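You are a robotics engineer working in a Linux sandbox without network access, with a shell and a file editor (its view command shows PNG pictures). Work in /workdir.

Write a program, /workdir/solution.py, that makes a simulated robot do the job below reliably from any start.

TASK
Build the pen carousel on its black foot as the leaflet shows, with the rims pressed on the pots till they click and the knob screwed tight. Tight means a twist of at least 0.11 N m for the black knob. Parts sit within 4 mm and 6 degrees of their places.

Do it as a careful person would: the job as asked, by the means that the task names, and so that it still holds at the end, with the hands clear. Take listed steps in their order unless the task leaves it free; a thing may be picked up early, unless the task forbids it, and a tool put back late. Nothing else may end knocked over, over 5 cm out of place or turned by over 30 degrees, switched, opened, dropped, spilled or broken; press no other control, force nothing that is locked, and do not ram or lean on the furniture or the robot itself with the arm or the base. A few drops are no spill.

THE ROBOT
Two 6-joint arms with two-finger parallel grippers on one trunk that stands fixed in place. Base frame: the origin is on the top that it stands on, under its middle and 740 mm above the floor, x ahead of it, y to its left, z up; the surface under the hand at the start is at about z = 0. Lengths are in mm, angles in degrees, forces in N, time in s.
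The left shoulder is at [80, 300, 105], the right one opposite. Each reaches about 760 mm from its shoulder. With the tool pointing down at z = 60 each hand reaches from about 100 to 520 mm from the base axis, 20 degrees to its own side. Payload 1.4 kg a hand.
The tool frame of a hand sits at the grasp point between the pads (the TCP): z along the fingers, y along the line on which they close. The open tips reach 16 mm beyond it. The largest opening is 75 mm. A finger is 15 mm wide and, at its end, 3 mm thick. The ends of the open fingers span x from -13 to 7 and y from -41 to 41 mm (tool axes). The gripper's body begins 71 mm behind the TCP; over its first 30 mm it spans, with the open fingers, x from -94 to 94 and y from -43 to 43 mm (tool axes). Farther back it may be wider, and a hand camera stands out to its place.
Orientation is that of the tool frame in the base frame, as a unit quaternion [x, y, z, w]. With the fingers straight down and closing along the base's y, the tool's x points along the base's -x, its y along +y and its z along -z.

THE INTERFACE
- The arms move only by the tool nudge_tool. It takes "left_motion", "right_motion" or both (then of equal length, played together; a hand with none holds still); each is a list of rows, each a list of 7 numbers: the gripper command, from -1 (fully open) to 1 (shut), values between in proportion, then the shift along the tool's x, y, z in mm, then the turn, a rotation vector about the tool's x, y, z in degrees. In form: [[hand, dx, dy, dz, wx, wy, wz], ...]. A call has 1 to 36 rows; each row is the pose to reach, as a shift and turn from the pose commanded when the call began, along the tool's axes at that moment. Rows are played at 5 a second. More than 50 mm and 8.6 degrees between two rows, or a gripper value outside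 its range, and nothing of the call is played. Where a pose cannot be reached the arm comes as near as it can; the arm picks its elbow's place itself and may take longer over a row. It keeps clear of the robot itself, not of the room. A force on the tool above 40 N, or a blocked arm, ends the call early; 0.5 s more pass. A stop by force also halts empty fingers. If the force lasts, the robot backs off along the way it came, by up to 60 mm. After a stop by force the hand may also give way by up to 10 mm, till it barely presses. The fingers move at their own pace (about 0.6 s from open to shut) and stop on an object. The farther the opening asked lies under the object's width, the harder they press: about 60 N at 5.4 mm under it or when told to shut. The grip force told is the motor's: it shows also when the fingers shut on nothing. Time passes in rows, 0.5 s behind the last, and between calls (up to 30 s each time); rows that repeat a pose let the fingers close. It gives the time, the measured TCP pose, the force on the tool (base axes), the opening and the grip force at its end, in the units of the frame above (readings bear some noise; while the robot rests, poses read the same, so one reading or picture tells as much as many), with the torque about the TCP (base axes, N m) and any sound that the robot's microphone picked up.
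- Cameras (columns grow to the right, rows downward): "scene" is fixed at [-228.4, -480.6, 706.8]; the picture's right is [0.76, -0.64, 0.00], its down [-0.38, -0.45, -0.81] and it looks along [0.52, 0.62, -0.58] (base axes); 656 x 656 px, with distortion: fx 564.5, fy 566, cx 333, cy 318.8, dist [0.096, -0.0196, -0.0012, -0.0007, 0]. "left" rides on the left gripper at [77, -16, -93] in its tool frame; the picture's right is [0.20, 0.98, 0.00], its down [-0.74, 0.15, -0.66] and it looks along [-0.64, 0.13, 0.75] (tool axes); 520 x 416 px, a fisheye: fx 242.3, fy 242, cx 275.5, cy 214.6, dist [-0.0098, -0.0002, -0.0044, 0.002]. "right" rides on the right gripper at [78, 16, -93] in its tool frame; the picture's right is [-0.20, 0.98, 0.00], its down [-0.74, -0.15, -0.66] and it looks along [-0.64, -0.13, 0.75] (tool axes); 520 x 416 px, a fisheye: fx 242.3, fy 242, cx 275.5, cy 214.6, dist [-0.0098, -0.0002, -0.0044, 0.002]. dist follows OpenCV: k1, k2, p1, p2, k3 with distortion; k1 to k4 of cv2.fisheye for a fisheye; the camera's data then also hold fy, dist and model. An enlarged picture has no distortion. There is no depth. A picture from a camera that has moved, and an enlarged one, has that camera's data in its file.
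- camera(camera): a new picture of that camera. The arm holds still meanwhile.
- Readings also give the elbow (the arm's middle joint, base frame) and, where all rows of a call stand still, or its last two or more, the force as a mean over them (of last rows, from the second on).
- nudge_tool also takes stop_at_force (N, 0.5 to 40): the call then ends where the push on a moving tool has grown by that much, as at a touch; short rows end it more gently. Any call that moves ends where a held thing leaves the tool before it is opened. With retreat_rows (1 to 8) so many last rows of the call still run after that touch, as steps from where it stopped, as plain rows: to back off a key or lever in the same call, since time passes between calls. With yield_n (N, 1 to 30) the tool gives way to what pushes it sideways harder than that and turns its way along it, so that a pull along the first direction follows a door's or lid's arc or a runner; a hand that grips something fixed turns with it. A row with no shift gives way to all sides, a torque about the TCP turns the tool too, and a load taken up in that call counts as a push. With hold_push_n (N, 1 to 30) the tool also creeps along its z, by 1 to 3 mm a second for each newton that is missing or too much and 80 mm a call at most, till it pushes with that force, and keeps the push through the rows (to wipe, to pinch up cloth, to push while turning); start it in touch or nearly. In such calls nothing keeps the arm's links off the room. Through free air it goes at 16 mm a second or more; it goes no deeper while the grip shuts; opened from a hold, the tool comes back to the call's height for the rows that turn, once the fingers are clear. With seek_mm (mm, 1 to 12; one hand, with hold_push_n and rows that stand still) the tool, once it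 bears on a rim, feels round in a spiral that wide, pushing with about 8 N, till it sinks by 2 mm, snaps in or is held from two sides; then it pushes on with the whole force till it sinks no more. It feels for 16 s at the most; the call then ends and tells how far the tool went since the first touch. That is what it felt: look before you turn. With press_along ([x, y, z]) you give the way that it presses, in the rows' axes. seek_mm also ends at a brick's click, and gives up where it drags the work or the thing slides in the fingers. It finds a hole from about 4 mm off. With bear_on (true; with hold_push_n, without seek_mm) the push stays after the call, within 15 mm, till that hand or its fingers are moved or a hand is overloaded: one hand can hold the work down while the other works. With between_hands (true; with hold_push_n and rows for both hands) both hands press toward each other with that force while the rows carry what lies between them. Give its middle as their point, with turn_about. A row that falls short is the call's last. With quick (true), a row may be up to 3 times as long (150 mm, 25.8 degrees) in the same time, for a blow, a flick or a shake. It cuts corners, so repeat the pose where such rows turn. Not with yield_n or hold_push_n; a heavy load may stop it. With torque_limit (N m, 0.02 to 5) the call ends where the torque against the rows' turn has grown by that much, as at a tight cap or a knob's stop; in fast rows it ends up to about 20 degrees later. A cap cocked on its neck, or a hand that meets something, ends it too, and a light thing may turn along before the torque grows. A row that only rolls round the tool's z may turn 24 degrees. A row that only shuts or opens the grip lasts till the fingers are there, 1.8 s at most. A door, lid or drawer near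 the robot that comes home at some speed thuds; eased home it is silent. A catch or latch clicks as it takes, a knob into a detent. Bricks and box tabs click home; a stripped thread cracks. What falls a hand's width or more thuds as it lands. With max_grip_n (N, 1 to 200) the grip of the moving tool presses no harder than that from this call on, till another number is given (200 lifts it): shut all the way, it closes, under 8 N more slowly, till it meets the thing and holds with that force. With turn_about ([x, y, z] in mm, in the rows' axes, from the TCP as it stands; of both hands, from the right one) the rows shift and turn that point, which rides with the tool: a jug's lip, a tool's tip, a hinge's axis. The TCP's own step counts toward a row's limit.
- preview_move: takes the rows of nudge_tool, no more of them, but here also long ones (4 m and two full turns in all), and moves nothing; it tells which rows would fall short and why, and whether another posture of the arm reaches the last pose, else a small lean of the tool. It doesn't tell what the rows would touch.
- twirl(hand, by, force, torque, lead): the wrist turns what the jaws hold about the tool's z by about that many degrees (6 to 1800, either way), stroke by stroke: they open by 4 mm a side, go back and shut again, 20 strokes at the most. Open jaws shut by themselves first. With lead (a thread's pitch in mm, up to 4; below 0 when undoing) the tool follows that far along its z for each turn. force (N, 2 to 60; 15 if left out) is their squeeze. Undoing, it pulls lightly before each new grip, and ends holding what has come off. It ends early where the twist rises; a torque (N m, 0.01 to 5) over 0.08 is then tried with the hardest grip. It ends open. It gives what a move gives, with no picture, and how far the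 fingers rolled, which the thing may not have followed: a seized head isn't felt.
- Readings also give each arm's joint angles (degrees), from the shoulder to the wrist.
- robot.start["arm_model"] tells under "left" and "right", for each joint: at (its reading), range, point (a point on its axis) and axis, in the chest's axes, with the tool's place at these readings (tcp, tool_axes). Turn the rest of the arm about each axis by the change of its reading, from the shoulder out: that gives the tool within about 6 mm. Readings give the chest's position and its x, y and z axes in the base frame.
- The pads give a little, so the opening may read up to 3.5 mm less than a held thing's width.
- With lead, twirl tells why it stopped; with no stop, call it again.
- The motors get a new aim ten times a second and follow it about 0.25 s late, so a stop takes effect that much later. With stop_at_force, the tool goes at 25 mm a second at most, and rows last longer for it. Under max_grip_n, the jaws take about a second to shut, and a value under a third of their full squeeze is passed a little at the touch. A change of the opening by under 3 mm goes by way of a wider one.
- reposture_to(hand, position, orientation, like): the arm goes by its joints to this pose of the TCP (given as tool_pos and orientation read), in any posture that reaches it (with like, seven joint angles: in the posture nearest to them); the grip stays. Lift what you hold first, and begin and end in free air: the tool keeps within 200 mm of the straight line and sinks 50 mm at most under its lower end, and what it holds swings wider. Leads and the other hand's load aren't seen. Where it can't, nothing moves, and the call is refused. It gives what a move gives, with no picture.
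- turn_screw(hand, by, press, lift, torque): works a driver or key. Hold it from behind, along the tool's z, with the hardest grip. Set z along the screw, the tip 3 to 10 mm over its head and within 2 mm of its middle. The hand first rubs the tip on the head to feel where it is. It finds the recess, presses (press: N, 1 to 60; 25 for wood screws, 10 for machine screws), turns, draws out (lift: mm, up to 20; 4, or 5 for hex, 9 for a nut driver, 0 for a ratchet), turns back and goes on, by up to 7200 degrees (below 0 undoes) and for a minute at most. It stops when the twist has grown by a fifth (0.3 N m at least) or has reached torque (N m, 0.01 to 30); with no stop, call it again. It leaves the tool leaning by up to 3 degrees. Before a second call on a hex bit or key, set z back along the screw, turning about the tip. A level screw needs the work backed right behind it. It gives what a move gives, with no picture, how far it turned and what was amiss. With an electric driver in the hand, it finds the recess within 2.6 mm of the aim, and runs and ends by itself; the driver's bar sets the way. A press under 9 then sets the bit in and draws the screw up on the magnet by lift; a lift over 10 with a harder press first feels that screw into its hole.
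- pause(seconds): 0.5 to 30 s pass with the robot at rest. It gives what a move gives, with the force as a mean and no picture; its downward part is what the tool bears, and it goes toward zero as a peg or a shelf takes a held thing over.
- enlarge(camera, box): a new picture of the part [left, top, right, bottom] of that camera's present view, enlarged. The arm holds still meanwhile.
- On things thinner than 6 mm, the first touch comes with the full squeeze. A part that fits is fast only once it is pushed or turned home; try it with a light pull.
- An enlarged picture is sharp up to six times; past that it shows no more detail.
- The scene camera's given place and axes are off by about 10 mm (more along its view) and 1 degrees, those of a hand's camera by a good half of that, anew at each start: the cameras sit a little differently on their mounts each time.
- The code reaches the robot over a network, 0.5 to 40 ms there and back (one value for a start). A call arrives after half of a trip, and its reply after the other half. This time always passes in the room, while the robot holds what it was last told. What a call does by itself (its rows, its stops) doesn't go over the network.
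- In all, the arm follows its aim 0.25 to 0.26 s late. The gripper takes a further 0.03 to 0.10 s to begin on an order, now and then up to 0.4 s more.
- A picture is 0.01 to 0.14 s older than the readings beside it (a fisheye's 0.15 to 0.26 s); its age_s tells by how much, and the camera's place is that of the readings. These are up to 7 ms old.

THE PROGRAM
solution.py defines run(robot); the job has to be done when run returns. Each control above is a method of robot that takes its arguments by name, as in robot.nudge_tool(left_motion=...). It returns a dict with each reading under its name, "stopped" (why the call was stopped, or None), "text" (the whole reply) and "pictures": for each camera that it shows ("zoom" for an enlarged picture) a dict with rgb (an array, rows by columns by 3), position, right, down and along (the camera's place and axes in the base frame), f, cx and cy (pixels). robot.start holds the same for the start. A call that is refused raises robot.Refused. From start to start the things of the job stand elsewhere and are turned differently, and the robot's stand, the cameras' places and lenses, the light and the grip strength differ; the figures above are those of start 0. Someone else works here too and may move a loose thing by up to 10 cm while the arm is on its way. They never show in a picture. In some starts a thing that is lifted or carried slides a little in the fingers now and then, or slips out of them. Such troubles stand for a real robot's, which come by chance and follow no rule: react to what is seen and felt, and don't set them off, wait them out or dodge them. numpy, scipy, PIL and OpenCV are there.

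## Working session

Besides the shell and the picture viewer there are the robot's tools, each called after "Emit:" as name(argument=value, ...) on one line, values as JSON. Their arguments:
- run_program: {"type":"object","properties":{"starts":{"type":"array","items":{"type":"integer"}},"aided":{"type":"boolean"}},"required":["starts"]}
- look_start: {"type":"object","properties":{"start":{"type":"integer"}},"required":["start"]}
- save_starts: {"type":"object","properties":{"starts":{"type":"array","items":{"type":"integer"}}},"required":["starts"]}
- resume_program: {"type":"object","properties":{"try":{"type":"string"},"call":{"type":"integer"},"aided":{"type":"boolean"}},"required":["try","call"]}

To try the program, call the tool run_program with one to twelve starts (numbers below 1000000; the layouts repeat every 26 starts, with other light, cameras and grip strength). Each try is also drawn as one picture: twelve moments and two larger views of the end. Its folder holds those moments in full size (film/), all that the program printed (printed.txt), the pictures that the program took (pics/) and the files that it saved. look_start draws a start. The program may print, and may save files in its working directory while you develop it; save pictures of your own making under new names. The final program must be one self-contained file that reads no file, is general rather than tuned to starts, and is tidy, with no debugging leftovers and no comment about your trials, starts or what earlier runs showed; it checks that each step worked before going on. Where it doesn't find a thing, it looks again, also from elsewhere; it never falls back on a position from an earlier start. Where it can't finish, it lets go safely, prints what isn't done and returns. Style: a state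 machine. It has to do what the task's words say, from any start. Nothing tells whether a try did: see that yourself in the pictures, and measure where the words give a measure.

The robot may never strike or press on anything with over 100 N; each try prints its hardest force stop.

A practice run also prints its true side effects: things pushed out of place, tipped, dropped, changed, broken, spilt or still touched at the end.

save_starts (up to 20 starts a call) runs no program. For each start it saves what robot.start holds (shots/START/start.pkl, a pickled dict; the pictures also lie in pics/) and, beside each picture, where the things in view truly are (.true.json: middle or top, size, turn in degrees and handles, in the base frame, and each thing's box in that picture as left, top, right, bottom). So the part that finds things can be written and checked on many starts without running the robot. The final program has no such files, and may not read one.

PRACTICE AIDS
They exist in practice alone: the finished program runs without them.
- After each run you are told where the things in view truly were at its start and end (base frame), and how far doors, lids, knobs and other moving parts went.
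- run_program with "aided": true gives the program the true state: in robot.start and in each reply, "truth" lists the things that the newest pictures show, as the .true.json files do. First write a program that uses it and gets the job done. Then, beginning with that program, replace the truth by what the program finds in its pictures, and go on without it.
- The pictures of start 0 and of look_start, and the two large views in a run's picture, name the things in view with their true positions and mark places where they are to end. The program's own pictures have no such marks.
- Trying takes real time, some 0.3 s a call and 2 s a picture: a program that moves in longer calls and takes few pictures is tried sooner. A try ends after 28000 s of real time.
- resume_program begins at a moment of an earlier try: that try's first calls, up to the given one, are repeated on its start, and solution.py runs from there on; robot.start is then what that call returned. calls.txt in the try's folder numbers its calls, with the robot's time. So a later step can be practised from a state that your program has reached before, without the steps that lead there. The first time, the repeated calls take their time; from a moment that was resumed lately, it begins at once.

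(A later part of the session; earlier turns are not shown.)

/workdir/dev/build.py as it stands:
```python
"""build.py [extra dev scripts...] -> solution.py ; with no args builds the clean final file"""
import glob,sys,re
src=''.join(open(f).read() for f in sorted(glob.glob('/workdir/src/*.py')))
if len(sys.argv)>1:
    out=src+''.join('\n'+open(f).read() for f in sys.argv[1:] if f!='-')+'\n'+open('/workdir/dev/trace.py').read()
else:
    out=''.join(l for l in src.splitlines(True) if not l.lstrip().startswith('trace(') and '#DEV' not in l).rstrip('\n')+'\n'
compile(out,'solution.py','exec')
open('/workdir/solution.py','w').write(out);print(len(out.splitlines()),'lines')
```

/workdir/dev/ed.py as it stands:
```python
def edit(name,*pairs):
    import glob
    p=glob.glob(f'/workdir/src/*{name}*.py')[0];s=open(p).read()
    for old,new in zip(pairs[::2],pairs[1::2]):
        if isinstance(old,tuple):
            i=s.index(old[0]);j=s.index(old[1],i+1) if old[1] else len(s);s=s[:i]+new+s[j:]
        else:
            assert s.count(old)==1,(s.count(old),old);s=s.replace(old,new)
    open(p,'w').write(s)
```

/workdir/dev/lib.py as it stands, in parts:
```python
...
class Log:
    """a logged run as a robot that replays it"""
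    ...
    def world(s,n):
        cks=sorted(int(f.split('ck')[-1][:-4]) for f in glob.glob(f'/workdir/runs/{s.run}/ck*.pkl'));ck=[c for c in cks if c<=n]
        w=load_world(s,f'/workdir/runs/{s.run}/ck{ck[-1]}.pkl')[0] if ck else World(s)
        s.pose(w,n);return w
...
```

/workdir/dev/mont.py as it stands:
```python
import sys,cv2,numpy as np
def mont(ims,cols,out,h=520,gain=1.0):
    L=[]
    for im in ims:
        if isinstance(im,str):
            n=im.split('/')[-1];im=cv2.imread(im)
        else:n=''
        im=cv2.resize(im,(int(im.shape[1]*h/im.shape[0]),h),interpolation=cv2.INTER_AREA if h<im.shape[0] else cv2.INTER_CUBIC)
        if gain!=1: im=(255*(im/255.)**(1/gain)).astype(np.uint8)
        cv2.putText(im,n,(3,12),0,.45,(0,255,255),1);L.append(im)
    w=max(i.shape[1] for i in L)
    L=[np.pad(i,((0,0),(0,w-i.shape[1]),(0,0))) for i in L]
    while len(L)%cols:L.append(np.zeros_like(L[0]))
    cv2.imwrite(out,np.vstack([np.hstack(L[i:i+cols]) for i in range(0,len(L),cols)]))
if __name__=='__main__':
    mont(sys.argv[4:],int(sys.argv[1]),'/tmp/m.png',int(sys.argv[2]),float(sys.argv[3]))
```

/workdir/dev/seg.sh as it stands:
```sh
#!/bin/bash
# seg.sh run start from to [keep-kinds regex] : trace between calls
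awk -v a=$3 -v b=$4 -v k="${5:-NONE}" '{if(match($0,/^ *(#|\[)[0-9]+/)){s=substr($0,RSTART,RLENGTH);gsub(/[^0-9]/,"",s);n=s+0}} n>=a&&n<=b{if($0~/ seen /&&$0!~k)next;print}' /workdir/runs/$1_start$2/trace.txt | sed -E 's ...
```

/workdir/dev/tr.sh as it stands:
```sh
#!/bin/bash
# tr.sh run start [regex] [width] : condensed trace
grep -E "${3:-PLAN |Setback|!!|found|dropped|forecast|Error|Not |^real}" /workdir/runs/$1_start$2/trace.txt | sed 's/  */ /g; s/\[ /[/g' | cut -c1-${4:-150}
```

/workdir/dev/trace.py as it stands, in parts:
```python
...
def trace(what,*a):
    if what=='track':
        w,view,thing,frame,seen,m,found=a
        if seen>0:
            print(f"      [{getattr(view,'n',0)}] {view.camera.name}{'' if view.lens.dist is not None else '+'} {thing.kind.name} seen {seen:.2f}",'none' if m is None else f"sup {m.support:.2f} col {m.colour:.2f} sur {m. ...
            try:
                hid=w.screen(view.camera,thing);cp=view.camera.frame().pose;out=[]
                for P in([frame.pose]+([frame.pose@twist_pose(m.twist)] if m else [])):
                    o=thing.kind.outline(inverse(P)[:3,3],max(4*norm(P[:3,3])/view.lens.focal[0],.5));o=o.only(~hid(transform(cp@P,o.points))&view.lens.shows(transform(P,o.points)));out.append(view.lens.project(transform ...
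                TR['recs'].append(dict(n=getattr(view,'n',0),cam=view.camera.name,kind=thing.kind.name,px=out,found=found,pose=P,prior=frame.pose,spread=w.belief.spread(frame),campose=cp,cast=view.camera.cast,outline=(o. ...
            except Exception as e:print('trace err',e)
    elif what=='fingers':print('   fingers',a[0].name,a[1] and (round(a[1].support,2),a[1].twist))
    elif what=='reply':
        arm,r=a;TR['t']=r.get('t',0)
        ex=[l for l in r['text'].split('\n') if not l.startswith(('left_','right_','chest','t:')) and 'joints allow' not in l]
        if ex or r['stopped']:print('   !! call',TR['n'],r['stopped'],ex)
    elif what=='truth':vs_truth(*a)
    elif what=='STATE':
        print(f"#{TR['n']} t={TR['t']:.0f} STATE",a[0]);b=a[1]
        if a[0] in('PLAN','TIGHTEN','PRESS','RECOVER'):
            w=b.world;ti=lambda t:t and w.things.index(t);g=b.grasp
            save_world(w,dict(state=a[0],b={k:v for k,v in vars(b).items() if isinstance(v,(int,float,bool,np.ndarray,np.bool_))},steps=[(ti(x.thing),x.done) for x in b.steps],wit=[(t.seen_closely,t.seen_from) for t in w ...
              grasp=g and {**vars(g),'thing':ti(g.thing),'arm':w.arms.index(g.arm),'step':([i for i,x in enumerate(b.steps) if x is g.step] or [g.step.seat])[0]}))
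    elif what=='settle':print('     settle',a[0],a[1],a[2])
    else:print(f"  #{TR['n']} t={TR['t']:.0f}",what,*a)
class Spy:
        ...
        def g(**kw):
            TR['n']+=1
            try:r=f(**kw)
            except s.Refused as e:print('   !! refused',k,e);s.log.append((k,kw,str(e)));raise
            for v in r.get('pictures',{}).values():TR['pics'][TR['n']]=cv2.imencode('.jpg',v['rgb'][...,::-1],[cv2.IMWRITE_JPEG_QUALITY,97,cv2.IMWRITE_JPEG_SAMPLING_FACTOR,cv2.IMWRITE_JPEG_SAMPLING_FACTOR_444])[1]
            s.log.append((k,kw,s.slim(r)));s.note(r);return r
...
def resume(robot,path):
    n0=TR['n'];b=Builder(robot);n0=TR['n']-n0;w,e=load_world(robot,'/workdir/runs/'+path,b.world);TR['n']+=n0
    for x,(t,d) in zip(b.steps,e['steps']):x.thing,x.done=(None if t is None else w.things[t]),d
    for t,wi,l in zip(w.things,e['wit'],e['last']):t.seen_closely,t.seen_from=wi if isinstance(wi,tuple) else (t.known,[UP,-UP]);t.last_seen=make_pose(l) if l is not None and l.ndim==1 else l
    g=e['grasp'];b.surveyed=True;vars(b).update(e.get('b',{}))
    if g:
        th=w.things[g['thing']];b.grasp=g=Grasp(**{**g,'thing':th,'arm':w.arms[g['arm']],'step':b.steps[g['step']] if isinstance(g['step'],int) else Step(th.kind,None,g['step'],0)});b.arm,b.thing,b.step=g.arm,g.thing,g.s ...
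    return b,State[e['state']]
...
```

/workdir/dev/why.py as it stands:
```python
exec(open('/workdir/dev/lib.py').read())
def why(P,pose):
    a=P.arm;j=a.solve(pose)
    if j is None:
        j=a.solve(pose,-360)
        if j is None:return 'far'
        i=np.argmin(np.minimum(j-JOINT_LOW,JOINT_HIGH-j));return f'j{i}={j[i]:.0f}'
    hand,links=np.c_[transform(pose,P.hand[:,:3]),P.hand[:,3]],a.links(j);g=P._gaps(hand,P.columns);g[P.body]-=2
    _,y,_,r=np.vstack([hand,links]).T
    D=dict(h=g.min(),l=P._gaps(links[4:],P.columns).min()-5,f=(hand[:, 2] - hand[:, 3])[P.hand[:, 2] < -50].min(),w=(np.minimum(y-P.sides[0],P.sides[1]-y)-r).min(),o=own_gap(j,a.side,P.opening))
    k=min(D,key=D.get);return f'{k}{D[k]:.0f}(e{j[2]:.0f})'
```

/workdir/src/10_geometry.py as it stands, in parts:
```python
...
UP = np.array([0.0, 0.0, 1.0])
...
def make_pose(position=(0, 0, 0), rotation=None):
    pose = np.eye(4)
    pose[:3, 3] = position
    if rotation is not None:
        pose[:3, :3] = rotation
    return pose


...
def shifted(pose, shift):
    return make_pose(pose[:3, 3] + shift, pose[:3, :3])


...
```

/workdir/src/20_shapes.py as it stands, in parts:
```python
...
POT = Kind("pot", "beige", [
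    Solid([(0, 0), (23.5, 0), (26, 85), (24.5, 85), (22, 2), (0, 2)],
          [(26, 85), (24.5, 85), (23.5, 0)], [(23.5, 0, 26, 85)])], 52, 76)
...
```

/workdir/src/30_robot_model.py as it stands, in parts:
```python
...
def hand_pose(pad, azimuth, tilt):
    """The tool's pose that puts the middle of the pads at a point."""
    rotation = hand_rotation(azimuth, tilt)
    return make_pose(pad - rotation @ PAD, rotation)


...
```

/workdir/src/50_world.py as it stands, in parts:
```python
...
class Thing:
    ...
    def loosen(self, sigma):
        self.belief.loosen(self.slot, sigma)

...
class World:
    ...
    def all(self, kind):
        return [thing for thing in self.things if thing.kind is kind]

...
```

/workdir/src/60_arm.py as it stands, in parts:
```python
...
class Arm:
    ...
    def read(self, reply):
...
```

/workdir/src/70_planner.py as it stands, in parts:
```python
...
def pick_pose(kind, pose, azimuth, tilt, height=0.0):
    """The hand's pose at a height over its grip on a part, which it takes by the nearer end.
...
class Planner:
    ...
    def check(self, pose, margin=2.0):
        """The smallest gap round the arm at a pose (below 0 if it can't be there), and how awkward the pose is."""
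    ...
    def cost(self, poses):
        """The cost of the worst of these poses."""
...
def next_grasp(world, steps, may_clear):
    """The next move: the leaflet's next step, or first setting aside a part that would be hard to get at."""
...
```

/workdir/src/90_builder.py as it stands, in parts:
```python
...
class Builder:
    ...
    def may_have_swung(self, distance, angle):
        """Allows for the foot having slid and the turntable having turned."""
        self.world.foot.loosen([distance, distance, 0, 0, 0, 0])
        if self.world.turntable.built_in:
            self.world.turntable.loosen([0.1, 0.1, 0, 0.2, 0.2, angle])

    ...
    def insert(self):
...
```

```bash
cd /workdir && cat > /tmp/e.py <<'EOF'
import sys;sys.path.insert(0,'/workdir/dev')
from ed import edit
edit('planner','''        pad = position + kind.grip_height * UP

        def cost_at(azimuths, heights):
            return planner.cost(hand_pose(pad + height * UP, azimuth, tilt) for azimuth in azimuths for height in heights)
''','''
        def over_seat(azimuth, height):
            return shifted(pick_pose(kind, make_pose(position), azimuth, tilt), height * UP)

        def cost_at(azimuths, heights):
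            return planner.cost(over_seat(azimuth, height) for azimuth in azimuths for height in heights)
''','planner.check(hand_pose(pad + height * UP, azimuth, tilt))[0]','planner.check(over_seat(azimuth, height))[0]')
EOF
python3 /tmp/e.py; sed -i "s/grasp=g and {\*\*vars(g)/grasp=g and g.arm and {**vars(g)/" dev/trace.py
cat > /tmp/t.py <<'EOF'
exec(open('/workdir/dev/why.py').read())
for run,n in(('025_start10',104),('025_start36',83)):
  L=Log(run);b,_=resume(L,f'{run}/ck{n}.pkl');t0=time.time();g=next_grasp(b.world,b.steps,True);print(g.thing.kind.name,g.tilt,g.pick_azimuth,g.place_azimuth,g.step.seat,g.cost,time.time()-t0)
EOF
python3 /tmp/t.py; grep -B14 "Not sure" runs/025_start29/trace.txt | sed 's/  */ /g' | cut -c1-140;  grep -B22 -A3 "meets some" runs/025_start26/trace.txt | grep -v -E "\] (left|scene\+|right\+) [^rp]" | sed 's/  */ /g' | cut -c1-140; dev/seg.sh 025 32 60 95 "pot" 120 | head -70
```

```text
  #104 t=0 forecast collar inf False
collar 53 180 165 [313.52 204.48   0.  ] 14.333361142171695 3.6194562911987305
  #83 t=0 forecast collar inf False
collar 53 180 210 [292.37 356.1    0.  ] 14.10986694725457 3.0187625885009766
#593 t=960 STATE PLAN
#593 t=960 STATE FINISH
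 #593 t=960 travel left [ 19.77 175. 245. 0. 35. -0. ] [21]
 [595] scene+ turntable seen 0.62 sup 0.66 col 1.57 sur 0.7 tw [-1.4 0.8 0. 0.1 0.2 -2.2] 
 [595] scene+ dish seen 0.84 sup 0.94 col 1.59 sur 0.5 tw [ 0.2 0. 0.1 0. 0.1 -0. ] 
 [595] scene+ collar seen 0.60 sup 0.83 col 0.77 sur 0.4 tw [0. 0. 0. 0.1 0.1 0. ] 
 [595] scene+ rim seen 0.67 sup 0.80 col 1.56 sur 42.3 tw [ 0.5 2.2 0.9 -0.2 0.1 0.2] MISS
 [595] scene+ rim seen 0.88 sup 0.19 col 1.53 sur 3.7 tw [ 0.7 -0.2 0.1 -0. 0.1 0.1] MISS
 [595] scene+ rim seen 0.82 sup 0.83 col 1.57 sur 21.8 tw [-1.4 -0.4 -0.7 0.2 0. 0.1] 
 [595] scene+ knob seen 1.00 sup 0.81 col 1.60 sur 1.2 tw [ 0.3 0.1 0.2 -0.4 -0.1 0. ] 
 [596] scene+ turntable seen 0.62 sup 0.60 col 1.53 sur 4.4 tw [ 0.2 -0.4 0.1 -0. 0.2 0.2] 
 [597] scene+ rim seen 0.83 sup 0.85 col 1.60 sur 14.5 tw [-0.9 -0.3 -0.6 0.2 0.2 0. ] 
 [598] right+ rim seen 0.91 sup 0.49 col 1.60 sur 2.7 tw [ 0.5 -0. 0.2 -0.1 0.1 0. ] MISS
 [599] scene+ rim seen 0.88 sup 0.12 col 1.39 sur 1.1 tw [-0.2 0.1 -0.1 0. 0.2 -0. ] MISS
Not sure: the rim isn't seen in its place any more.
 [222] left+ rim seen 0.98 sup 0.79 col 1.58 sur 0.1 tw [-0. 0. 0.2 -0.1 -0. 0. ] 
 [223] left pot seen 0.87 sup 0.77 col 1.50 sur 2.1 tw [ 0.1 0.1 -0.1 0.3 -0.1 -0. ] 
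 [223] left pot seen 0.66 sup 0.87 col 1.55 sur 1.2 tw [-0. 0.3 0.1 0.2 -0.1 -0. ] 
 [223] left pot seen 0.51 sup 0.70 col 1.38 sur 1.2 tw [ 0.1 -0. 0. -0.1 0.2 0. ] 
 [223] left rim seen 0.53 sup 0.57 col 1.49 sur 1.8 tw [ 0.7 -0. -0.3 0.1 0. 0.1] 
 [223] left rim seen 0.43 sup 0.86 col 1.56 sur 0.9 tw [-0.3 -0.4 0.2 0. -0. -0.1] 
 [224] scene+ pot seen 0.74 sup 1.00 col 1.53 sur 0.3 tw [-0. -0.1 -0.1 0. -0. -0. ] 
 [224] scene+ pot seen 0.50 sup 0.71 col 1.56 sur 0.2 tw [-0. -0. -0.1 0.1 0. 0. ] 
 [224] scene+ rim seen 0.43 sup 0.79 col 1.60 sur 2.6 tw [-0.2 -0.1 -0.4 0.2 -0.1 0. ] 
 [225] right+ pot seen 0.83 sup 0.77 col 1.59 sur 0.2 tw [ 0.1 0. 0.1 -0. 0.1 0. ] 
 [225] right+ pot seen 0.52 sup 0.76 col 1.60 sur 0.3 tw [ 0. 0. -0.1 0. 0.1 0. ] 
 [225] right+ pot seen 0.85 sup 0.72 col 1.59 sur 0.8 tw [-0. -0.1 0.2 0. 0.2 -0. ] 
 [225] right+ rim seen 1.00 sup 0.83 col 1.49 sur 0.1 tw [-0. -0.1 -0. -0. 0. -0. ] 
 [225] right+ rim seen 0.65 sup 0.65 col 1.60 sur 0.1 tw [ 0. 0. -0.1 0. 0. 0. ] 
 truth rim 272 268 132 tilt 0 yaw 113 z 126 138 err 7.0 5.3 0.9 lean 0.0 
 truth pot 273 268 77 tilt 0 yaw 179 z 34 119 err 6.3 5.0 0.6 lean 0.3 
#225 t=323 STATE INSERT
 #226 t=326 down 0 2.0 [-4.01 -0.67 -4.27] [-0.6 0.7 0.4]
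Setback: the rim meets something on its way down
#226 t=326 STATE RECOVER
#227 t=328 STATE CARRY
 [228] left+ rim seen 0.98 sup 0.80 col 1.58 sur 0.0 tw [ 0. -0. 0.2 -0.1 -0. 0. ] 
 settle 0 [-0.57 0.43 0.02] 0.3
 #60 settled [-0.57 0.43 0.02]
 #60 pad [0.57 -0.43 55.98]
#62 STATE CARRY
 truth sleeve 161 284 63 tilt 1 yaw -84 z 32 94 err -9.9 -2.2 0.6 lean 0.4 
 #63 travel left [-40.23 436.6 69.72 10.23 9.65 0.16] [29, 16, 9]
#66 STATE LINE_UP
 [68] left pot seen 1.00 sup 0.85 col 1.32 sur 0.8 tw [-0.8 -0. 0.3 -0. -0.2 -0.2] 
 [68] left pot seen 0.79 sup 0.83 col 1.51 sur 2.7 tw [0.1 0.2 0.1 -0.3 0.2 0. ] 
 truth sleeve 400 17 39 tilt 1 yaw -144 z 8 70 err -6.6 1.0 0.1 lean 1.7 
 truth sleeve 400 17 39 tilt 1 yaw -144 z 8 70 err -6.6 1.0 0.1 lean 1.7 
#68 STATE INSERT
 #69 down 0 1.0 [2.36 -2.25 1.88] [0.3 0.3 0. ]
#69 STATE RELEASE
#71 STATE CHECK
 [72] left pot seen 1.00 sup 0.82 col 1.32 sur 1.2 tw [0.6 -0.4 0. -0.2 -0.2 0.1] 
 [72] left pot seen 0.76 sup 0.80 col 1.52 sur 0.9 tw [-0.1 0.1 -0.3 -0.1 0.1 0. ] 
 truth sleeve 398 19 31 tilt 0 yaw -144 z 0 62 err -6.9 1.0 -0.0 lean 0.1 
 truth foot 300 120 84 tilt 0 yaw -90 z 0 168 err -8.7 0.0 -0.2 lean 0.2 
#72 STATE PLAN
 #72 forecast blue ring 2.8 False
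 #72 forecast dish inf False
 #72 PLAN dish [403.27 154.86] -> [466.03 -55.15 0. ] left 30 150 195 0 None 0.0 0.8
#72 STATE APPROACH
 #72 travel left [-22.92 372.63 125. -7.08 30. -0. ] [4, 7, 16]
 [76] left pot seen 0.62 sup 0.22 col 0.60 sur 1.4 tw [0.3 -0. -1.4 0.2 0. -0.1] MISS
 [76] left pot seen 0.88 sup 0.70 col 1.58 sur 1.3 tw [-0.1 -0. -0.4 0.3 0. -0.1] 
 [77] scene+ pot seen 1.00 sup 0.74 col 1.49 sur 5.0 tw [-0.1 -0.1 0.1 -0.2 0.5 -0. ] 
 [78] right+ pot seen 1.00 sup 0.06 col 0.60 sur 1.4 tw [-2.7 0.5 -1.4 0. 0.3 0.1] MISS
 [78] right+ pot seen 1.00 sup 0.06 col 0.60 sur 0.8 tw [-2.6 0.3 -1.4 -0.1 0.3 0. ] MISS
 [79] left+ pot seen 0.62 sup 0.26 col 0.60 sur 0.9 tw [1.4 -0. -0.4 0. 0.1 -0. ] MISS
 [79] left+ pot seen 0.62 sup 0.26 col 0.60 sur 0.9 tw [1.7 -0.2 -0.5 0.1 0. -0. ] MISS
Setback: the pot is no longer where it was
#79 STATE RECOVER
#81 STATE PLAN
 #82 found pot [183.07 83.88 13.4 ] 92 50
 [82] scene+ pot seen 0.59 sup 0.60 col 1.00 sur 0.7 tw [0.2 0.3 2.2 0.4 1.3 -0. ] 
 #83 flip pot scene 1 91 61
 #83 flip pot scene -1 89 47
 #84 flip pot right 1 91 29
 #84 flip pot right -1 89 32
 [85] scene+ pot seen 0.60 sup 0.60 col 1.00 sur 1.8 tw [1.5 0. 1.6 0.1 0.5 -0. ] 
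 [86] right+ pot seen 0.40 sup 0.25 col 1.00 sur 6.6 tw [-5.6 3.1 1.7 -0.4 -0.7 0.3] MISS
 #86 dropped pot [177.86 75.44 24.3 ]
 #91 found pot [273.68 16.08 36.37] 2 82
 [91] right+ pot seen 0.96 sup 0.68 col 0.93 sur 0.8 tw [0.8 1.5 0.1 -0.2 -0.1 0. ] 
 #92 flip pot right 1 0 82
 #92 flip pot right -1 180 58
 #93 flip pot scene 1 0 99
 #93 flip pot scene -1 180 None
 [94] right+ pot seen 0.96 sup 0.84 col 0.94 sur 4.3 tw [-0.6 -0.2 -0.4 -0.2 0.5 -0. ] 
 [95] scene+ pot seen 0.33 sup 0.99 col 1.00 sur 0.8 tw [0. -0.4 -0.1 0.1 0.1 -0. ] 
 #95 forecast blue ring 3.0 False
 #95 forecast dish inf False
 #95 PLAN dish [403.39 154.96] -> [466.06 -55.13 0. ] left 30 90 150 0 None 0.4 0.8
#95 STATE APPROACH
 #95 travel left [-22.9 372.71 125. -67.1 30. -0. ] [12]
```

```bash
cd /workdir && cat > /tmp/e.py <<'EOF'
import sys;sys.path.insert(0,'/workdir/dev')
from ed import edit
edit('builder','''            self.may_have_swung(3, 10)
            self.world.track_all''','''            self.may_have_swung(3, 10)
            for pot in self.world.all(POT):
                pot.loosen([1.5, 1.5, 0.5, 1, 1, 0])
            self.world.track_all''')
EOF
python3 /tmp/e.py; python3 dev/build.py -; df -h /workdir | tail -1; du -sh runs
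```

```text
2543 lines
/dev/vda        252G  8.7G   73G  11% /
7.3G	runs
```

Emit:
run_program(starts=[13,14,15,16,17,18,19,62])

```text
start 13: the program ran to its end; ended at 1067 s after 678 calls; force stops 0; side effects: none; picture: runs/026_start13/film.png
truly, at the start (base frame, mm): blue bearing ring middle [83.0, 150.0, 6.0], turned 167.0 degrees; wooden turntable middle [299.0, 291.0, 19.0], turned -94.0 degrees; long silver sleeve middle [144.0, 206.0, 31.0], turned -84.0 degrees; red clip dish middle [445.0, 205.0, 8.0], turned 13.0 degrees; brass collar middle [190.0, 133.0, 13.0], turned -122.0 degrees; small pen pot middle [159.0, 51.0, 43.0], turned -102.0 degrees; small pen pot middle [374.0, 6.0, 43.0], turned 83.0 degrees; small pen pot middle [454.0, 43.0, 43.0], turned 76.0 degrees; black knob middle [461.0, -193.0, 13.0], turned -150.0 degrees; black pot rim middle [197.0, -156.0, 6.0], turned -110.0 degrees; black pot rim middle [421.0, -92.0, 6.0], turned -113.0 degrees; black pot rim middle [315.0, -83.0, 6.0], turned 103.0 degrees; yellow foam core middle [365.0, -290.0, 7.0], turned -90.0 degrees; white sole plate middle [445.0, -290.0, 9.0], turned -90.0 degrees; grey felt pad middle [380.0, -182.0, 7.0], turned -90.0 degrees; eraser shell middle [285.0, -290.0, 10.0], turned -90.0 degrees
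truly, at the end (base frame, mm): wooden turntable middle [300.0, 120.0, 47.0], turned -93.0 degrees; long silver sleeve middle [300.0, 120.0, 97.0], turned -98.0 degrees; red clip dish middle [300.0, 120.0, 136.0], turned 57.0 degrees; brass collar middle [300.0, 120.0, 145.0], turned -109.0 degrees; small pen pot middle [268.0, 74.0, 77.0], turned -117.0 degrees; small pen pot middle [274.0, 170.0, 77.0], turned 83.0 degrees; small pen pot middle [355.0, 116.0, 77.0], turned 153.0 degrees; black knob middle [300.0, 120.0, 172.0], turned -90.0 degrees; black pot rim middle [355.0, 116.0, 117.0], turned -170.0 degrees; black pot rim middle [268.0, 74.0, 117.0], turned -84.0 degrees; black pot rim middle [274.0, 170.0, 117.0], turned 119.0 degrees; round magnet middle [210.0, -275.0, 6.0], turned 90.0 degrees; round magnet middle [210.0, -220.0, 6.0], turned 90.0 degrees; round magnet middle [210.0, -330.0, 6.0], turned 90.0 degrees; eraser shell middle [285.0, -290.0, 10.0], turned -90.0 degrees; grey felt pad middle [300.0, -182.0, 7.0], turned -90.0 degrees
      [677] left+ collar seen 0.59 sup 0.82 col 1.07 sur 3.2 tw [-0.4  0.1  0.5  0.1 -0.  -0. ] 
      [678] scene+ knob seen 1.00 sup 0.77 col 1.58 sur 0.3 tw [ 0.1 -0.2  0.  -0.1  0.   0. ] 
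real 1287 cpu 126 calls 678 t 1066.1

start 14: the program ran to its end; ended at 994 s after 613 calls; force stops 0; side effects: none; picture: runs/026_start14/film.png
truly, at the start (base frame, mm): blue bearing ring middle [429.0, 72.0, 6.0], turned 1.0 degrees; wooden turntable middle [325.0, 314.0, 19.0], turned -89.0 degrees; long silver sleeve middle [186.0, 147.0, 31.0], turned -50.0 degrees; red clip dish middle [476.0, 148.0, 8.0], turned 3.0 degrees; brass collar middle [397.0, 153.0, 13.0], turned 86.0 degrees; small pen pot middle [112.0, 124.0, 43.0], turned -100.0 degrees; small pen pot middle [284.0, -29.0, 43.0], turned -98.0 degrees; small pen pot middle [438.0, -9.0, 43.0], turned 76.0 degrees; black knob middle [182.0, -4.0, 13.0], turned -44.0 degrees; black pot rim middle [184.0, -95.0, 6.0], turned 104.0 degrees; black pot rim middle [320.0, -108.0, 6.0], turned 95.0 degrees; black pot rim middle [453.0, -131.0, 6.0], turned 80.0 degrees; yellow foam core middle [365.0, -290.0, 7.0], turned -90.0 degrees; white sole plate middle [445.0, -290.0, 9.0], turned -90.0 degrees; grey felt pad middle [380.0, -182.0, 7.0], turned -90.0 degrees; eraser shell middle [285.0, -290.0, 10.0], turned -90.0 degrees
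truly, at the end (base frame, mm): wooden turntable middle [299.0, 120.0, 47.0], turned -83.0 degrees; long silver sleeve middle [300.0, 121.0, 97.0], turned -64.0 degrees; red clip dish middle [300.0, 120.0, 136.0], turned 18.0 degrees; brass collar middle [300.0, 120.0, 145.0], turned 72.0 degrees; small pen pot middle [278.0, 69.0, 77.0], turned -131.0 degrees; small pen pot middle [265.0, 165.0, 77.0], turned -72.0 degrees; small pen pot middle [354.0, 127.0, 77.0], turned 118.0 degrees; black knob middle [300.0, 120.0, 172.0], turned -15.0 degrees; black pot rim middle [278.0, 69.0, 117.0], turned 86.0 degrees; black pot rim middle [265.0, 165.0, 117.0], turned 122.0 degrees; black pot rim middle [354.0, 127.0, 117.0], turned 109.0 degrees; round magnet middle [210.0, -220.0, 6.0], turned 90.0 degrees; round magnet middle [210.0, -275.0, 6.0], turned 90.0 degrees; round magnet middle [210.0, -330.0, 6.0], turned 90.0 degrees; eraser shell middle [285.0, -290.0, 10.0], turned -90.0 degrees; grey felt pad middle [300.0, -182.0, 7.0], turned -90.0 degrees
      [612] scene+ collar seen 0.60 sup 0.88 col 0.98 sur 1.5 tw [ 0.1  0.1  0.2 -0.1 -0.2 -0. ] 
      [613] scene+ knob seen 1.00 sup 0.84 col 1.60 sur 0.3 tw [ 0.  -0.1 -0.1  0.   0.  -0. ] 
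real 1270 cpu 130 calls 613 t 993.0

start 15: the program ran to its end; ended at 1307 s after 2327 calls; force stops 0; side effects: none; picture: runs/026_start15/film.png
truly, at the start (base frame, mm): blue bearing ring middle [411.0, 173.0, 6.0], turned 76.0 degrees; wooden turntable middle [285.0, 409.0, 19.0], turned -90.0 degrees; long silver sleeve middle [420.0, 87.0, 31.0], turned 166.0 degrees; red clip dish middle [398.0, 267.0, 8.0], turned 52.0 degrees; small pen pot middle [125.0, 176.0, 43.0], turned -124.0 degrees; small pen pot middle [243.0, 118.0, 43.0], turned 178.0 degrees; small pen pot middle [122.0, -20.0, 43.0], turned 172.0 degrees; black knob middle [152.0, 330.0, 13.0], turned -118.0 degrees; black pot rim middle [40.0, 107.0, 6.0], turned 89.0 degrees; black pot rim middle [140.0, 66.0, 6.0], turned 61.0 degrees; black pot rim middle [443.0, -33.0, 6.0], turned -176.0 degrees; white sole plate middle [395.0, -190.0, 9.0], turned -90.0 degrees; yellow foam core middle [315.0, -190.0, 7.0], turned -90.0 degrees; leaflet middle [569.0, 240.0, 133.0], turned -90.0 degrees; leaflet middle [581.0, -345.0, 133.0], turned -90.0 degrees; carousel foot middle [250.0, 220.0, 84.0], turned -90.0 degrees
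truly, at the end (base frame, mm): wooden turntable middle [250.0, 220.0, 47.0], turned -90.0 degrees; long silver sleeve middle [250.0, 220.0, 97.0], turned 171.0 degrees; red clip dish middle [250.0, 220.0, 136.0], turned 97.0 degrees; small pen pot middle [223.0, 269.0, 77.0], turned -142.0 degrees; small pen pot middle [221.0, 173.0, 77.0], turned -155.0 degrees; small pen pot middle [305.0, 218.0, 77.0], turned -113.0 degrees; black knob middle [227.0, 44.0, 13.0], turned 123.0 degrees; black pot rim middle [221.0, 173.0, 117.0], turned 134.0 degrees; black pot rim middle [223.0, 269.0, 117.0], turned 91.0 degrees; black pot rim middle [305.0, 218.0, 117.0], turned -162.0 degrees; round magnet middle [160.0, -230.0, 6.0], turned 90.0 degrees; eraser shell middle [235.0, -190.0, 10.0], turned -90.0 degrees; round magnet middle [160.0, -175.0, 6.0], turned 90.0 degrees; carousel foot middle [250.0, 220.0, 84.0], turned -90.0 degrees; yellow foam core middle [315.0, -190.0, 7.0], turned -90.0 degrees; round magnet middle [160.0, -120.0, 6.0], turned 90.0 degrees
Not done: the collar isn't fitted.
Not done: the knob isn't fitted.
real 2368 cpu 457 calls 2327 t 1306.0

start 16: the program ran to its end; ended at 961 s after 580 calls; force stops 0; side effects: none; picture: runs/026_start16/film.png
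truly, at the start (base frame, mm): blue bearing ring middle [171.0, 225.0, 6.0], turned -120.0 degrees; wooden turntable middle [330.0, 304.0, 19.0], turned 178.0 degrees; long silver sleeve middle [449.0, 217.0, 31.0], turned -14.0 degrees; red clip dish middle [468.0, 63.0, 8.0], turned -175.0 degrees; brass collar middle [439.0, 166.0, 13.0], turned 93.0 degrees; small pen pot middle [237.0, 15.0, 43.0], turned 100.0 degrees; small pen pot middle [316.0, 11.0, 43.0], turned 87.0 degrees; small pen pot middle [146.0, 20.0, 43.0], turned -80.0 degrees; black knob middle [163.0, -95.0, 13.0], turned -13.0 degrees; black pot rim middle [251.0, -92.0, 6.0], turned 177.0 degrees; black pot rim middle [138.0, 143.0, 6.0], turned -160.0 degrees; black pot rim middle [435.0, -83.0, 6.0], turned -14.0 degrees; yellow foam core middle [365.0, -290.0, 7.0], turned -90.0 degrees; white sole plate middle [445.0, -290.0, 9.0], turned -90.0 degrees; grey felt pad middle [380.0, -182.0, 7.0], turned -90.0 degrees; eraser shell middle [285.0, -290.0, 10.0], turned -90.0 degrees
truly, at the end (base frame, mm): wooden turntable middle [299.0, 121.0, 47.0], turned 176.0 degrees; long silver sleeve middle [299.0, 120.0, 97.0], turned -16.0 degrees; red clip dish middle [299.0, 121.0, 136.0], turned -117.0 degrees; brass collar middle [299.0, 121.0, 145.0], turned 133.0 degrees; small pen pot middle [252.0, 151.0, 77.0], turned 127.0 degrees; small pen pot middle [296.0, 66.0, 77.0], turned 100.0 degrees; small pen pot middle [348.0, 145.0, 77.0], turned -8.0 degrees; black knob middle [299.0, 121.0, 172.0], turned 29.0 degrees; black pot rim middle [296.0, 66.0, 117.0], turned 175.0 degrees; black pot rim middle [252.0, 151.0, 117.0], turned 153.0 degrees; black pot rim middle [348.0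, 145.0, 117.0], turned 13.0 degrees; round magnet middle [210.0, -220.0, 6.0], turned 90.0 degrees; round magnet middle [210.0, -275.0, 6.0], turned 90.0 degrees; eraser shell middle [285.0, -290.0, 10.0], turned -90.0 degrees; round magnet middle [210.0, -330.0, 6.0], turned 90.0 degrees; grey felt pad middle [300.0, -182.0, 7.0], turned -90.0 degrees
      [579] left+ collar seen 0.61 sup 0.83 col 1.12 sur 0.3 tw [ 0.1 -0.2  0.1  0.   0.1  0. ] 
      [580] scene+ knob seen 1.00 sup 0.88 col 1.58 sur 0.3 tw [ 0.1 -0.1 -0.1  0.1 -0.   0. ] 
real 1201 cpu 106 calls 580 t 959.8

start 17: the program ran to its end; ended at 1022 s after 611 calls; force stops 0; side effects: none; picture: runs/026_start17/film.png
truly, at the start (base frame, mm): blue bearing ring middle [430.0, 74.0, 6.0], turned 105.0 degrees; wooden turntable middle [301.0, 315.0, 19.0], turned -89.0 degrees; long silver sleeve middle [198.0, 137.0, 31.0], turned -45.0 degrees; red clip dish middle [443.0, 216.0, 8.0], turned 18.0 degrees; brass collar middle [145.0, 148.0, 13.0], turned 171.0 degrees; small pen pot middle [473.0, -183.0, 43.0], turned 118.0 degrees; small pen pot middle [405.0, 138.0, 43.0], turned -95.0 degrees; small pen pot middle [254.0, -22.0, 43.0], turned 76.0 degrees; black knob middle [402.0, -1.0, 13.0], turned 43.0 degrees; black pot rim middle [200.0, -142.0, 6.0], turned -42.0 degrees; black pot rim middle [356.0, -73.0, 6.0], turned 105.0 degrees; black pot rim middle [464.0, -89.0, 6.0], turned -24.0 degrees; yellow foam core middle [365.0, -290.0, 7.0], turned -90.0 degrees; white sole plate middle [445.0, -290.0, 9.0], turned -90.0 degrees; grey felt pad middle [380.0, -182.0, 7.0], turned -90.0 degrees; eraser shell middle [285.0, -290.0, 10.0], turned -90.0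 degrees
truly, at the end (base frame, mm): wooden turntable middle [300.0, 120.0, 47.0], turned -82.0 degrees; long silver sleeve middle [300.0, 120.0, 97.0], turned 59.0 degrees; red clip dish middle [300.0, 120.0, 136.0], turned 62.0 degrees; brass collar middle [300.0, 120.0, 145.0], turned 156.0 degrees; small pen pot middle [354.0, 128.0, 77.0], turned 59.0 degrees; small pen pot middle [278.0, 69.0, 77.0], turned -34.0 degrees; small pen pot middle [266.0, 164.0, 77.0], turned 107.0 degrees; black knob middle [300.0, 120.0, 172.0], turned 12.0 degrees; black pot rim middle [354.0, 128.0, 117.0], turned -88.0 degrees; black pot rim middle [266.0, 164.0, 117.0], turned 105.0 degrees; black pot rim middle [278.0, 69.0, 117.0], turned 36.0 degrees; round magnet middle [210.0, -220.0, 6.0], turned 90.0 degrees; round magnet middle [210.0, -275.0, 6.0], turned 90.0 degrees; round magnet middle [210.0, -330.0, 6.0], turned 90.0 degrees; eraser shell middle [285.0, -290.0, 10.0], turned -90.0 degrees; grey felt pad middle [300.0, -182.0, 7.0], turned -90.0 degrees
      [610] scene+ collar seen 0.64 sup 0.92 col 0.93 sur 0.8 tw [ 0.   0.2  0.2 -0.  -0.  -0. ] 
      [611] scene+ knob seen 1.00 sup 0.79 col 1.60 sur 0.3 tw [ 0.  -0.  -0.   0.2  0.1 -0. ] 
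real 1241 cpu 124 calls 611 t 1021.2

start 18: the program ran to its end; ended at 967 s after 618 calls; force stops 0; side effects: none; picture: runs/026_start18/film.png
truly, at the start (base frame, mm): blue bearing ring middle [187.0, 231.0, 6.0], turned 45.0 degrees; wooden turntable middle [323.0, 289.0, 19.0], turned -94.0 degrees; long silver sleeve middle [410.0, 131.0, 31.0], turned 109.0 degrees; red clip dish middle [469.0, 233.0, 8.0], turned 179.0 degrees; brass collar middle [452.0, 291.0, 13.0], turned -14.0 degrees; small pen pot middle [183.0, 108.0, 43.0], turned -123.0 degrees; small pen pot middle [346.0, -45.0, 43.0], turned 149.0 degrees; small pen pot middle [456.0, 15.0, 43.0], turned 167.0 degrees; black knob middle [108.0, 137.0, 13.0], turned 72.0 degrees; black pot rim middle [224.0, -98.0, 6.0], turned -93.0 degrees; black pot rim middle [175.0, 3.0, 6.0], turned -162.0 degrees; black pot rim middle [447.0, -103.0, 6.0], turned -164.0 degrees; yellow foam core middle [365.0, -290.0, 7.0], turned -90.0 degrees; white sole plate middle [445.0, -290.0, 9.0], turned -90.0 degrees; grey felt pad middle [380.0, -182.0, 7.0], turned -90.0 degrees; eraser shell middle [285.0, -290.0, 10.0], turned -90.0 degrees
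truly, at the end (base frame, mm): wooden turntable middle [299.0, 120.0, 47.0], turned -94.0 degrees; long silver sleeve middle [299.0, 120.0, 97.0], turned 151.0 degrees; red clip dish middle [299.0, 119.0, 136.0], turned -167.0 degrees; brass collar middle [299.0, 119.0, 145.0], turned -3.0 degrees; small pen pot middle [276.0, 170.0, 77.0], turned -66.0 degrees; small pen pot middle [268.0, 74.0, 77.0], turned 159.0 degrees; small pen pot middle [354.0, 114.0, 77.0], turned 151.0 degrees; black knob middle [299.0, 120.0, 172.0], turned 40.0 degrees; black pot rim middle [268.0, 74.0, 117.0], turned -81.0 degrees; black pot rim middle [276.0, 170.0, 117.0], turned -133.0 degrees; black pot rim middle [354.0, 114.0, 117.0], turned -151.0 degrees; round magnet middle [210.0, -220.0, 6.0], turned 90.0 degrees; round magnet middle [210.0, -275.0, 6.0], turned 90.0 degrees; eraser shell middle [285.0, -290.0, 10.0], turned -90.0 degrees; round magnet middle [210.0, -330.0, 6.0], turned 90.0 degrees; grey felt pad middle [300.0, -182.0, 7.0], turned -90.0 degrees
      [617] left+ collar seen 0.58 sup 0.78 col 1.03 sur 6.2 tw [ 0.4 -0.   0.7  0.   0.1  0. ] 
      [618] scene+ knob seen 1.00 sup 0.87 col 1.59 sur 1.2 tw [-0.1 -0.1 -0.1 -0.4  0.2 -0. ] 
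real 1218 cpu 131 calls 618 t 965.9

start 19: the program ran to its end; ended at 1016 s after 641 calls; force stops 0; side effects: none; picture: runs/026_start19/film.png
truly, at the start (base frame, mm): blue bearing ring middle [461.0, 237.0, 6.0], turned -23.0 degrees; wooden turntable middle [286.0, 292.0, 19.0], turned -92.0 degrees; long silver sleeve middle [436.0, 186.0, 31.0], turned -164.0 degrees; red clip dish middle [369.0, -114.0, 8.0], turned -4.0 degrees; brass collar middle [430.0, 146.0, 13.0], turned 82.0 degrees; small pen pot middle [190.0, 65.0, 43.0], turned 86.0 degrees; small pen pot middle [132.0, 149.0, 43.0], turned 70.0 degrees; small pen pot middle [456.0, -8.0, 43.0], turned 9.0 degrees; black knob middle [116.0, 46.0, 13.0], turned -111.0 degrees; black pot rim middle [145.0, -78.0, 6.0], turned 150.0 degrees; black pot rim middle [428.0, 82.0, 6.0], turned -14.0 degrees; black pot rim middle [464.0, -110.0, 6.0], turned -113.0 degrees; yellow foam core middle [365.0, -290.0, 7.0], turned -90.0 degrees; white sole plate middle [445.0, -290.0, 9.0], turned -90.0 degrees; grey felt pad middle [380.0, -182.0, 7.0], turned -90.0 degrees; eraser shell middle [285.0, -290.0, 10.0], turned -90.0 degrees
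truly, at the end (base frame, mm): wooden turntable middle [300.0, 120.0, 47.0], turned -95.0 degrees; long silver sleeve middle [300.0, 120.0, 97.0], turned -180.0 degrees; red clip dish middle [300.0, 120.0, 136.0], turned 11.0 degrees; brass collar middle [300.0, 120.0, 145.0], turned 67.0 degrees; small pen pot middle [277.0, 171.0, 77.0], turned 101.0 degrees; small pen pot middle [267.0, 75.0, 77.0], turned 56.0 degrees; small pen pot middle [355.0, 115.0, 77.0], turned 55.0 degrees; black knob middle [300.0, 120.0, 172.0], turned -66.0 degrees; black pot rim middle [267.0, 75.0, 117.0], turned 121.0 degrees; black pot rim middle [277.0, 171.0, 117.0], turned -73.0 degrees; black pot rim middle [355.0, 115.0, 117.0], turned -97.0 degrees; round magnet middle [210.0, -220.0, 6.0], turned 90.0 degrees; round magnet middle [210.0, -275.0, 6.0], turned 90.0 degrees; round magnet middle [210.0, -330.0, 6.0], turned 90.0 degrees; eraser shell middle [285.0, -290.0, 10.0], turned -90.0 degrees; grey felt pad middle [300.0, -182.0, 7.0], turned -90.0 degrees
      [640] scene+ collar seen 0.64 sup 0.94 col 1.05 sur 1.0 tw [ 0.1  0.   0.1  0.   0.2 -0. ] 
      [641] scene+ knob seen 1.00 sup 0.85 col 1.60 sur 0.7 tw [ 0.  -0.1 -0.1  0.2  0.2 -0. ] 
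real 1253 cpu 119 calls 641 t 1014.3

start 62: the program ran to its end; ended at 743 s after 594 calls; force stops 0; side effects: none; picture: runs/026_start62/film.png
truly, at the start (base frame, mm): blue bearing ring middle [324.0, 382.0, 6.0], turned -121.0 degrees; wooden turntable middle [631.0, 446.0, 19.0], turned -138.0 degrees; long silver sleeve middle [683.0, 326.0, 31.0], turned 9.0 degrees; red clip dish middle [559.0, 185.0, 8.0], turned -138.0 degrees; brass collar middle [737.0, 363.0, 13.0], turned 130.0 degrees; small pen pot middle [394.0, 428.0, 43.0], turned 67.0 degrees; small pen pot middle [334.0, 261.0, 43.0], turned 46.0 degrees; small pen pot middle [400.0, 198.0, 43.0], turned 132.0 degrees; black knob middle [499.0, 80.0, 13.0], turned 127.0 degrees; black pot rim middle [216.0, 334.0, 6.0], turned 123.0 degrees; black pot rim middle [416.0, 60.0, 6.0], turned 47.0 degrees; black pot rim middle [481.0, 155.0, 6.0], turned -143.0 degrees; leaflet middle [343.0, -336.0, 133.0], turned -135.0 degrees; carousel foot middle [509.0, 297.0, 84.0], turned -135.0 degrees; white sole plate middle [322.0, -95.0, 9.0], turned -135.0 degrees; grey felt pad middle [296.0, 83.0, 7.0], turned -135.0 degrees
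truly, at the end (base frame, mm): wooden turntable middle [509.0, 297.0, 47.0], turned -141.0 degrees; long silver sleeve middle [509.0, 297.0, 97.0], turned 53.0 degrees; red clip dish middle [509.0, 297.0, 136.0], turned -154.0 degrees; brass collar middle [737.0, 363.0, 13.0], turned 130.0 degrees; small pen pot middle [454.0, 289.0, 77.0], turned 64.0 degrees; small pen pot middle [544.0, 253.0, 77.0], turned 108.0 degrees; small pen pot middle [529.0, 349.0, 77.0], turned 88.0 degrees; black knob middle [499.0, 80.0, 13.0], turned 127.0 degrees; black pot rim middle [544.0, 253.0, 117.0], turned 33.0 degrees; black pot rim middle [454.0, 289.0, 117.0], turned 78.0 degrees; black pot rim middle [529.0, 349.0, 117.0], turned -141.0 degrees; leaflet middle [343.0, -336.0, 133.0], turned -135.0 degrees; white sole plate middle [322.0, -95.0, 9.0], turned -135.0 degrees; yellow foam core middle [265.0, -39.0, 7.0], turned -135.0 degrees; eraser shell middle [209.0, 18.0, 10.0], turned -135.0 degrees; round magnet middle [205.0, 120.0, 6.0], turned 45.0 degrees
Not done: the collar isn't fitted.
Not done: the knob isn't fitted.
real 906 cpu 162 calls 594 t 741.6
```

```bash
cd /workdir && dev/tr.sh 026 15 "PLAN |Setback|found collar|Error|Not |^real" 130 | uniq -c | head -50; dev/tr.sh 026 62 "PLAN |Setback|found collar|dropped|Error|Not |^real" 130 | head -30; for s in 13 14 16 17 18 19; do echo == $s; dev/tr.sh 026 $s "Setback|dropped|Error|Not " 130; done; python3 - <<'EOF'
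import sys;sys.path.insert(0,'/workdir/dev')
import cv2,glob
from mont import mont
f=sorted(glob.glob('/workdir/runs/026_start15/film/*'));print(f)
mont([cv2.imread(glob.glob('/workdir/runs/026_start15/pics/000_scene.*g')[0]),cv2.imread(f[-1]),cv2.imread(f[-2])],3,'/tmp/m.png',600)
EOF
```

```text
      1  #227 t=169 PLAN knob [162.66 326.82] -> [234.74 41.06 0. ] left -12 240 120 0 None 5.8 8.6
      1  #250 t=217 PLAN blue ring [420.92 167.27] -> [260.02 216.08 16.03] left 30 165 135 72 None 0.1 2.1
      1  #280 t=256 PLAN pot [251.59 113.98] -> [334.96 40.71 0. ] left 30 135 135 0 None 0.0 0.3
      1  #299 t=280 PLAN turntable [297.41 405.04] -> [259.83 216.1 27.99] left 35 180 180 40 None 0.1 1.6
      1  #337 t=329 PLAN pot [134.35 175.21] -> [232.2 263.29 33.99] left 20 150 135 0 None 0.2 0.5
      1  #368 t=364 PLAN pot [334.21 41.17] -> [232.8 167.95 33.5 ] right 30 225 255 0 None 0.0 0.3
      1  #397 t=399 PLAN pot [129.46 -23.67] -> [315.25 214.74 33.96] left 20 105 180 0 None 0.0 0.3
      1  #428 t=442 PLAN rim [148.26 62.31] -> [233.1 263.7 111.63] left 15 105 135 0 None 0.0 0.4
      1  #459 t=484 PLAN rim [48.28 104.78] -> [233.66 167.23 111.93] left 25 45 90 0 None 0.4 1.4
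      1  #489 t=523 PLAN rim [450.94 -41.07] -> [315.96 214.51 111.42] left 30 165 180 0 None 0.3 1.2
      1  #521 t=564 PLAN sleeve [429.2 79.66] -> [259.66 215.22 66.02] left 30 150 150 0 None 0.0 3.5
      1  #558 t=610 PLAN dish [409.33 260.96] -> [259.87 215.27 128.02] left 30 105 150 0 None 0.7 2.1
     10 Setback: the collar isn't found
      1 Not done: the collar isn't fitted.
      1 Not done: the knob isn't fitted.
      1 real 2368 cpu 457 calls 2327 t 1306.0
 #7 t=8 found collar [736.32 382.63 5.56] 1 52
 #34 t=38 PLAN sleeve [690.39 334.56] -> [366.4 128.63 0. ] left 45 165 150 0 None 0.0 0.8
Setback: the left arm has no free way
 #42 t=54 PLAN sleeve [694.21 334.27] -> [370.09 128.64 0. ] left 51 210 150 0 None 0.2 1.3
 #65 t=92 PLAN dish [570.83 191.18] -> [270.18 277.35 0. ] left 30 195 195 0 None 0.1 1.9
 #87 t=130 PLAN collar [747.41 371.48] -> [294.92 352.83 0. ] left 53 180 210 0 None 7.3 14.5
Setback: the collar isn't between the fingers
 #107 t=157 found collar [748.43 373.38 12.57] 2 73
 #109 t=157 PLAN blue ring [333.36 387.58] -> [519.65 303.24 15.98] left 35 195 180 68 None 0.0 2.1
 #142 t=210 PLAN turntable [640.69 455.2 ] -> [520.01 304.03 27.93] left 40 195 195 32 None 0.0 1.7
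 #178 t=259 PLAN pot [411.02 204.37] -> [539.71 355.87 33.71] left 51 165 120 0 None 0.0 1.6
 #209 t=305 PLAN pot [401.89 436.23] -> [464.19 298.86 33.95] left 30 195 180 0 None 0.0 0.3
 #230 t=333 PLAN pot [344.32 268.38] -> [552.33 264.56 34.57] left 51 180 240 0 None 0.0 1.8
 #265 t=382 PLAN rim [492.37 166.1 ] -> [538.78 360.25 111.87] left 25 210 210 0 None 0.3 1.6
 #295 t=422 PLAN rim [429.15 70.21] -> [463.3 300.09 111.94] left 15 150 180 0 None 0.0 0.4
 #331 t=476 PLAN rim [223.18 340.27] -> [553.55 265.64 112.21] left 25 255 165 0 None 0.5 1.4
 #359 t=519 PLAN sleeve [369.94 133.25] -> [518.77 309.45 66.26] left 40 105 210 0 None 0.2 3.3
 #392 t=569 PLAN dish [269.85 279.05] -> [518.38 309.74 128.28] left 30 195 180 0 None 0.0 1.6
 #421 t=608 dropped collar [744.38 378.68 13.17]
Setback: no hand can bring the collar to its place
 #422 t=608 found collar [744.59 378.47 12.17] 0 80
 #424 t=608 dropped collar [744.11 378.8 13.05]
Setback: no hand can bring the collar to its place
 #425 t=608 found collar [744.53 378.65 12.05] 0 65
 #427 t=608 dropped collar [744.05 378.9 13.03]
Setback: no hand can bring the collar to its place
 #428 t=608 found collar [744.21 378.83 12.78] 0 46
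 #430 t=608 dropped collar [743.98 379.01 13.04]
Setback: no hand can bring the collar to its place
 #432 t=608 found collar [745.55 380.13 11.68] 77 73
== 13
 #51 t=51 dropped knob [810.16 469.89 13. ]
Setback: the blue ring has slipped out of the fingers
Setback: the collar has slipped out of the fingers
== 14
== 16
== 17
Setback: the pot meets something on its way down
== 18
 #37 t=63 dropped blue ring [282.07 -331.8 6. ]
== 19
Setback: the rim meets something on its way down
['/workdir/runs/026_start15/film/00_0s.png', '/workdir/runs/026_start15/film/01_726s.png', '/workdir/runs/026_start15/film/02_899s.png', '/workdir/runs/026_start15/film/03_991s.png', '/workdir/runs/026_start15/film/04_1077s.png', '/workdir/runs/026_start15/film/05_1124s.png', '/workdir/runs/026_start15/film/06_1154s.png', '/workdir/runs/026_start15/film/07_1196s.png', '/workdir/runs/026_start15/film/08_1235s.png', '/workdir/runs/026_start15/film/09_1267s.png', '/workdir/runs/026_start15/film/10_1289s.png', '/workdir/runs/026_start15/film/11_1307s.png']
```

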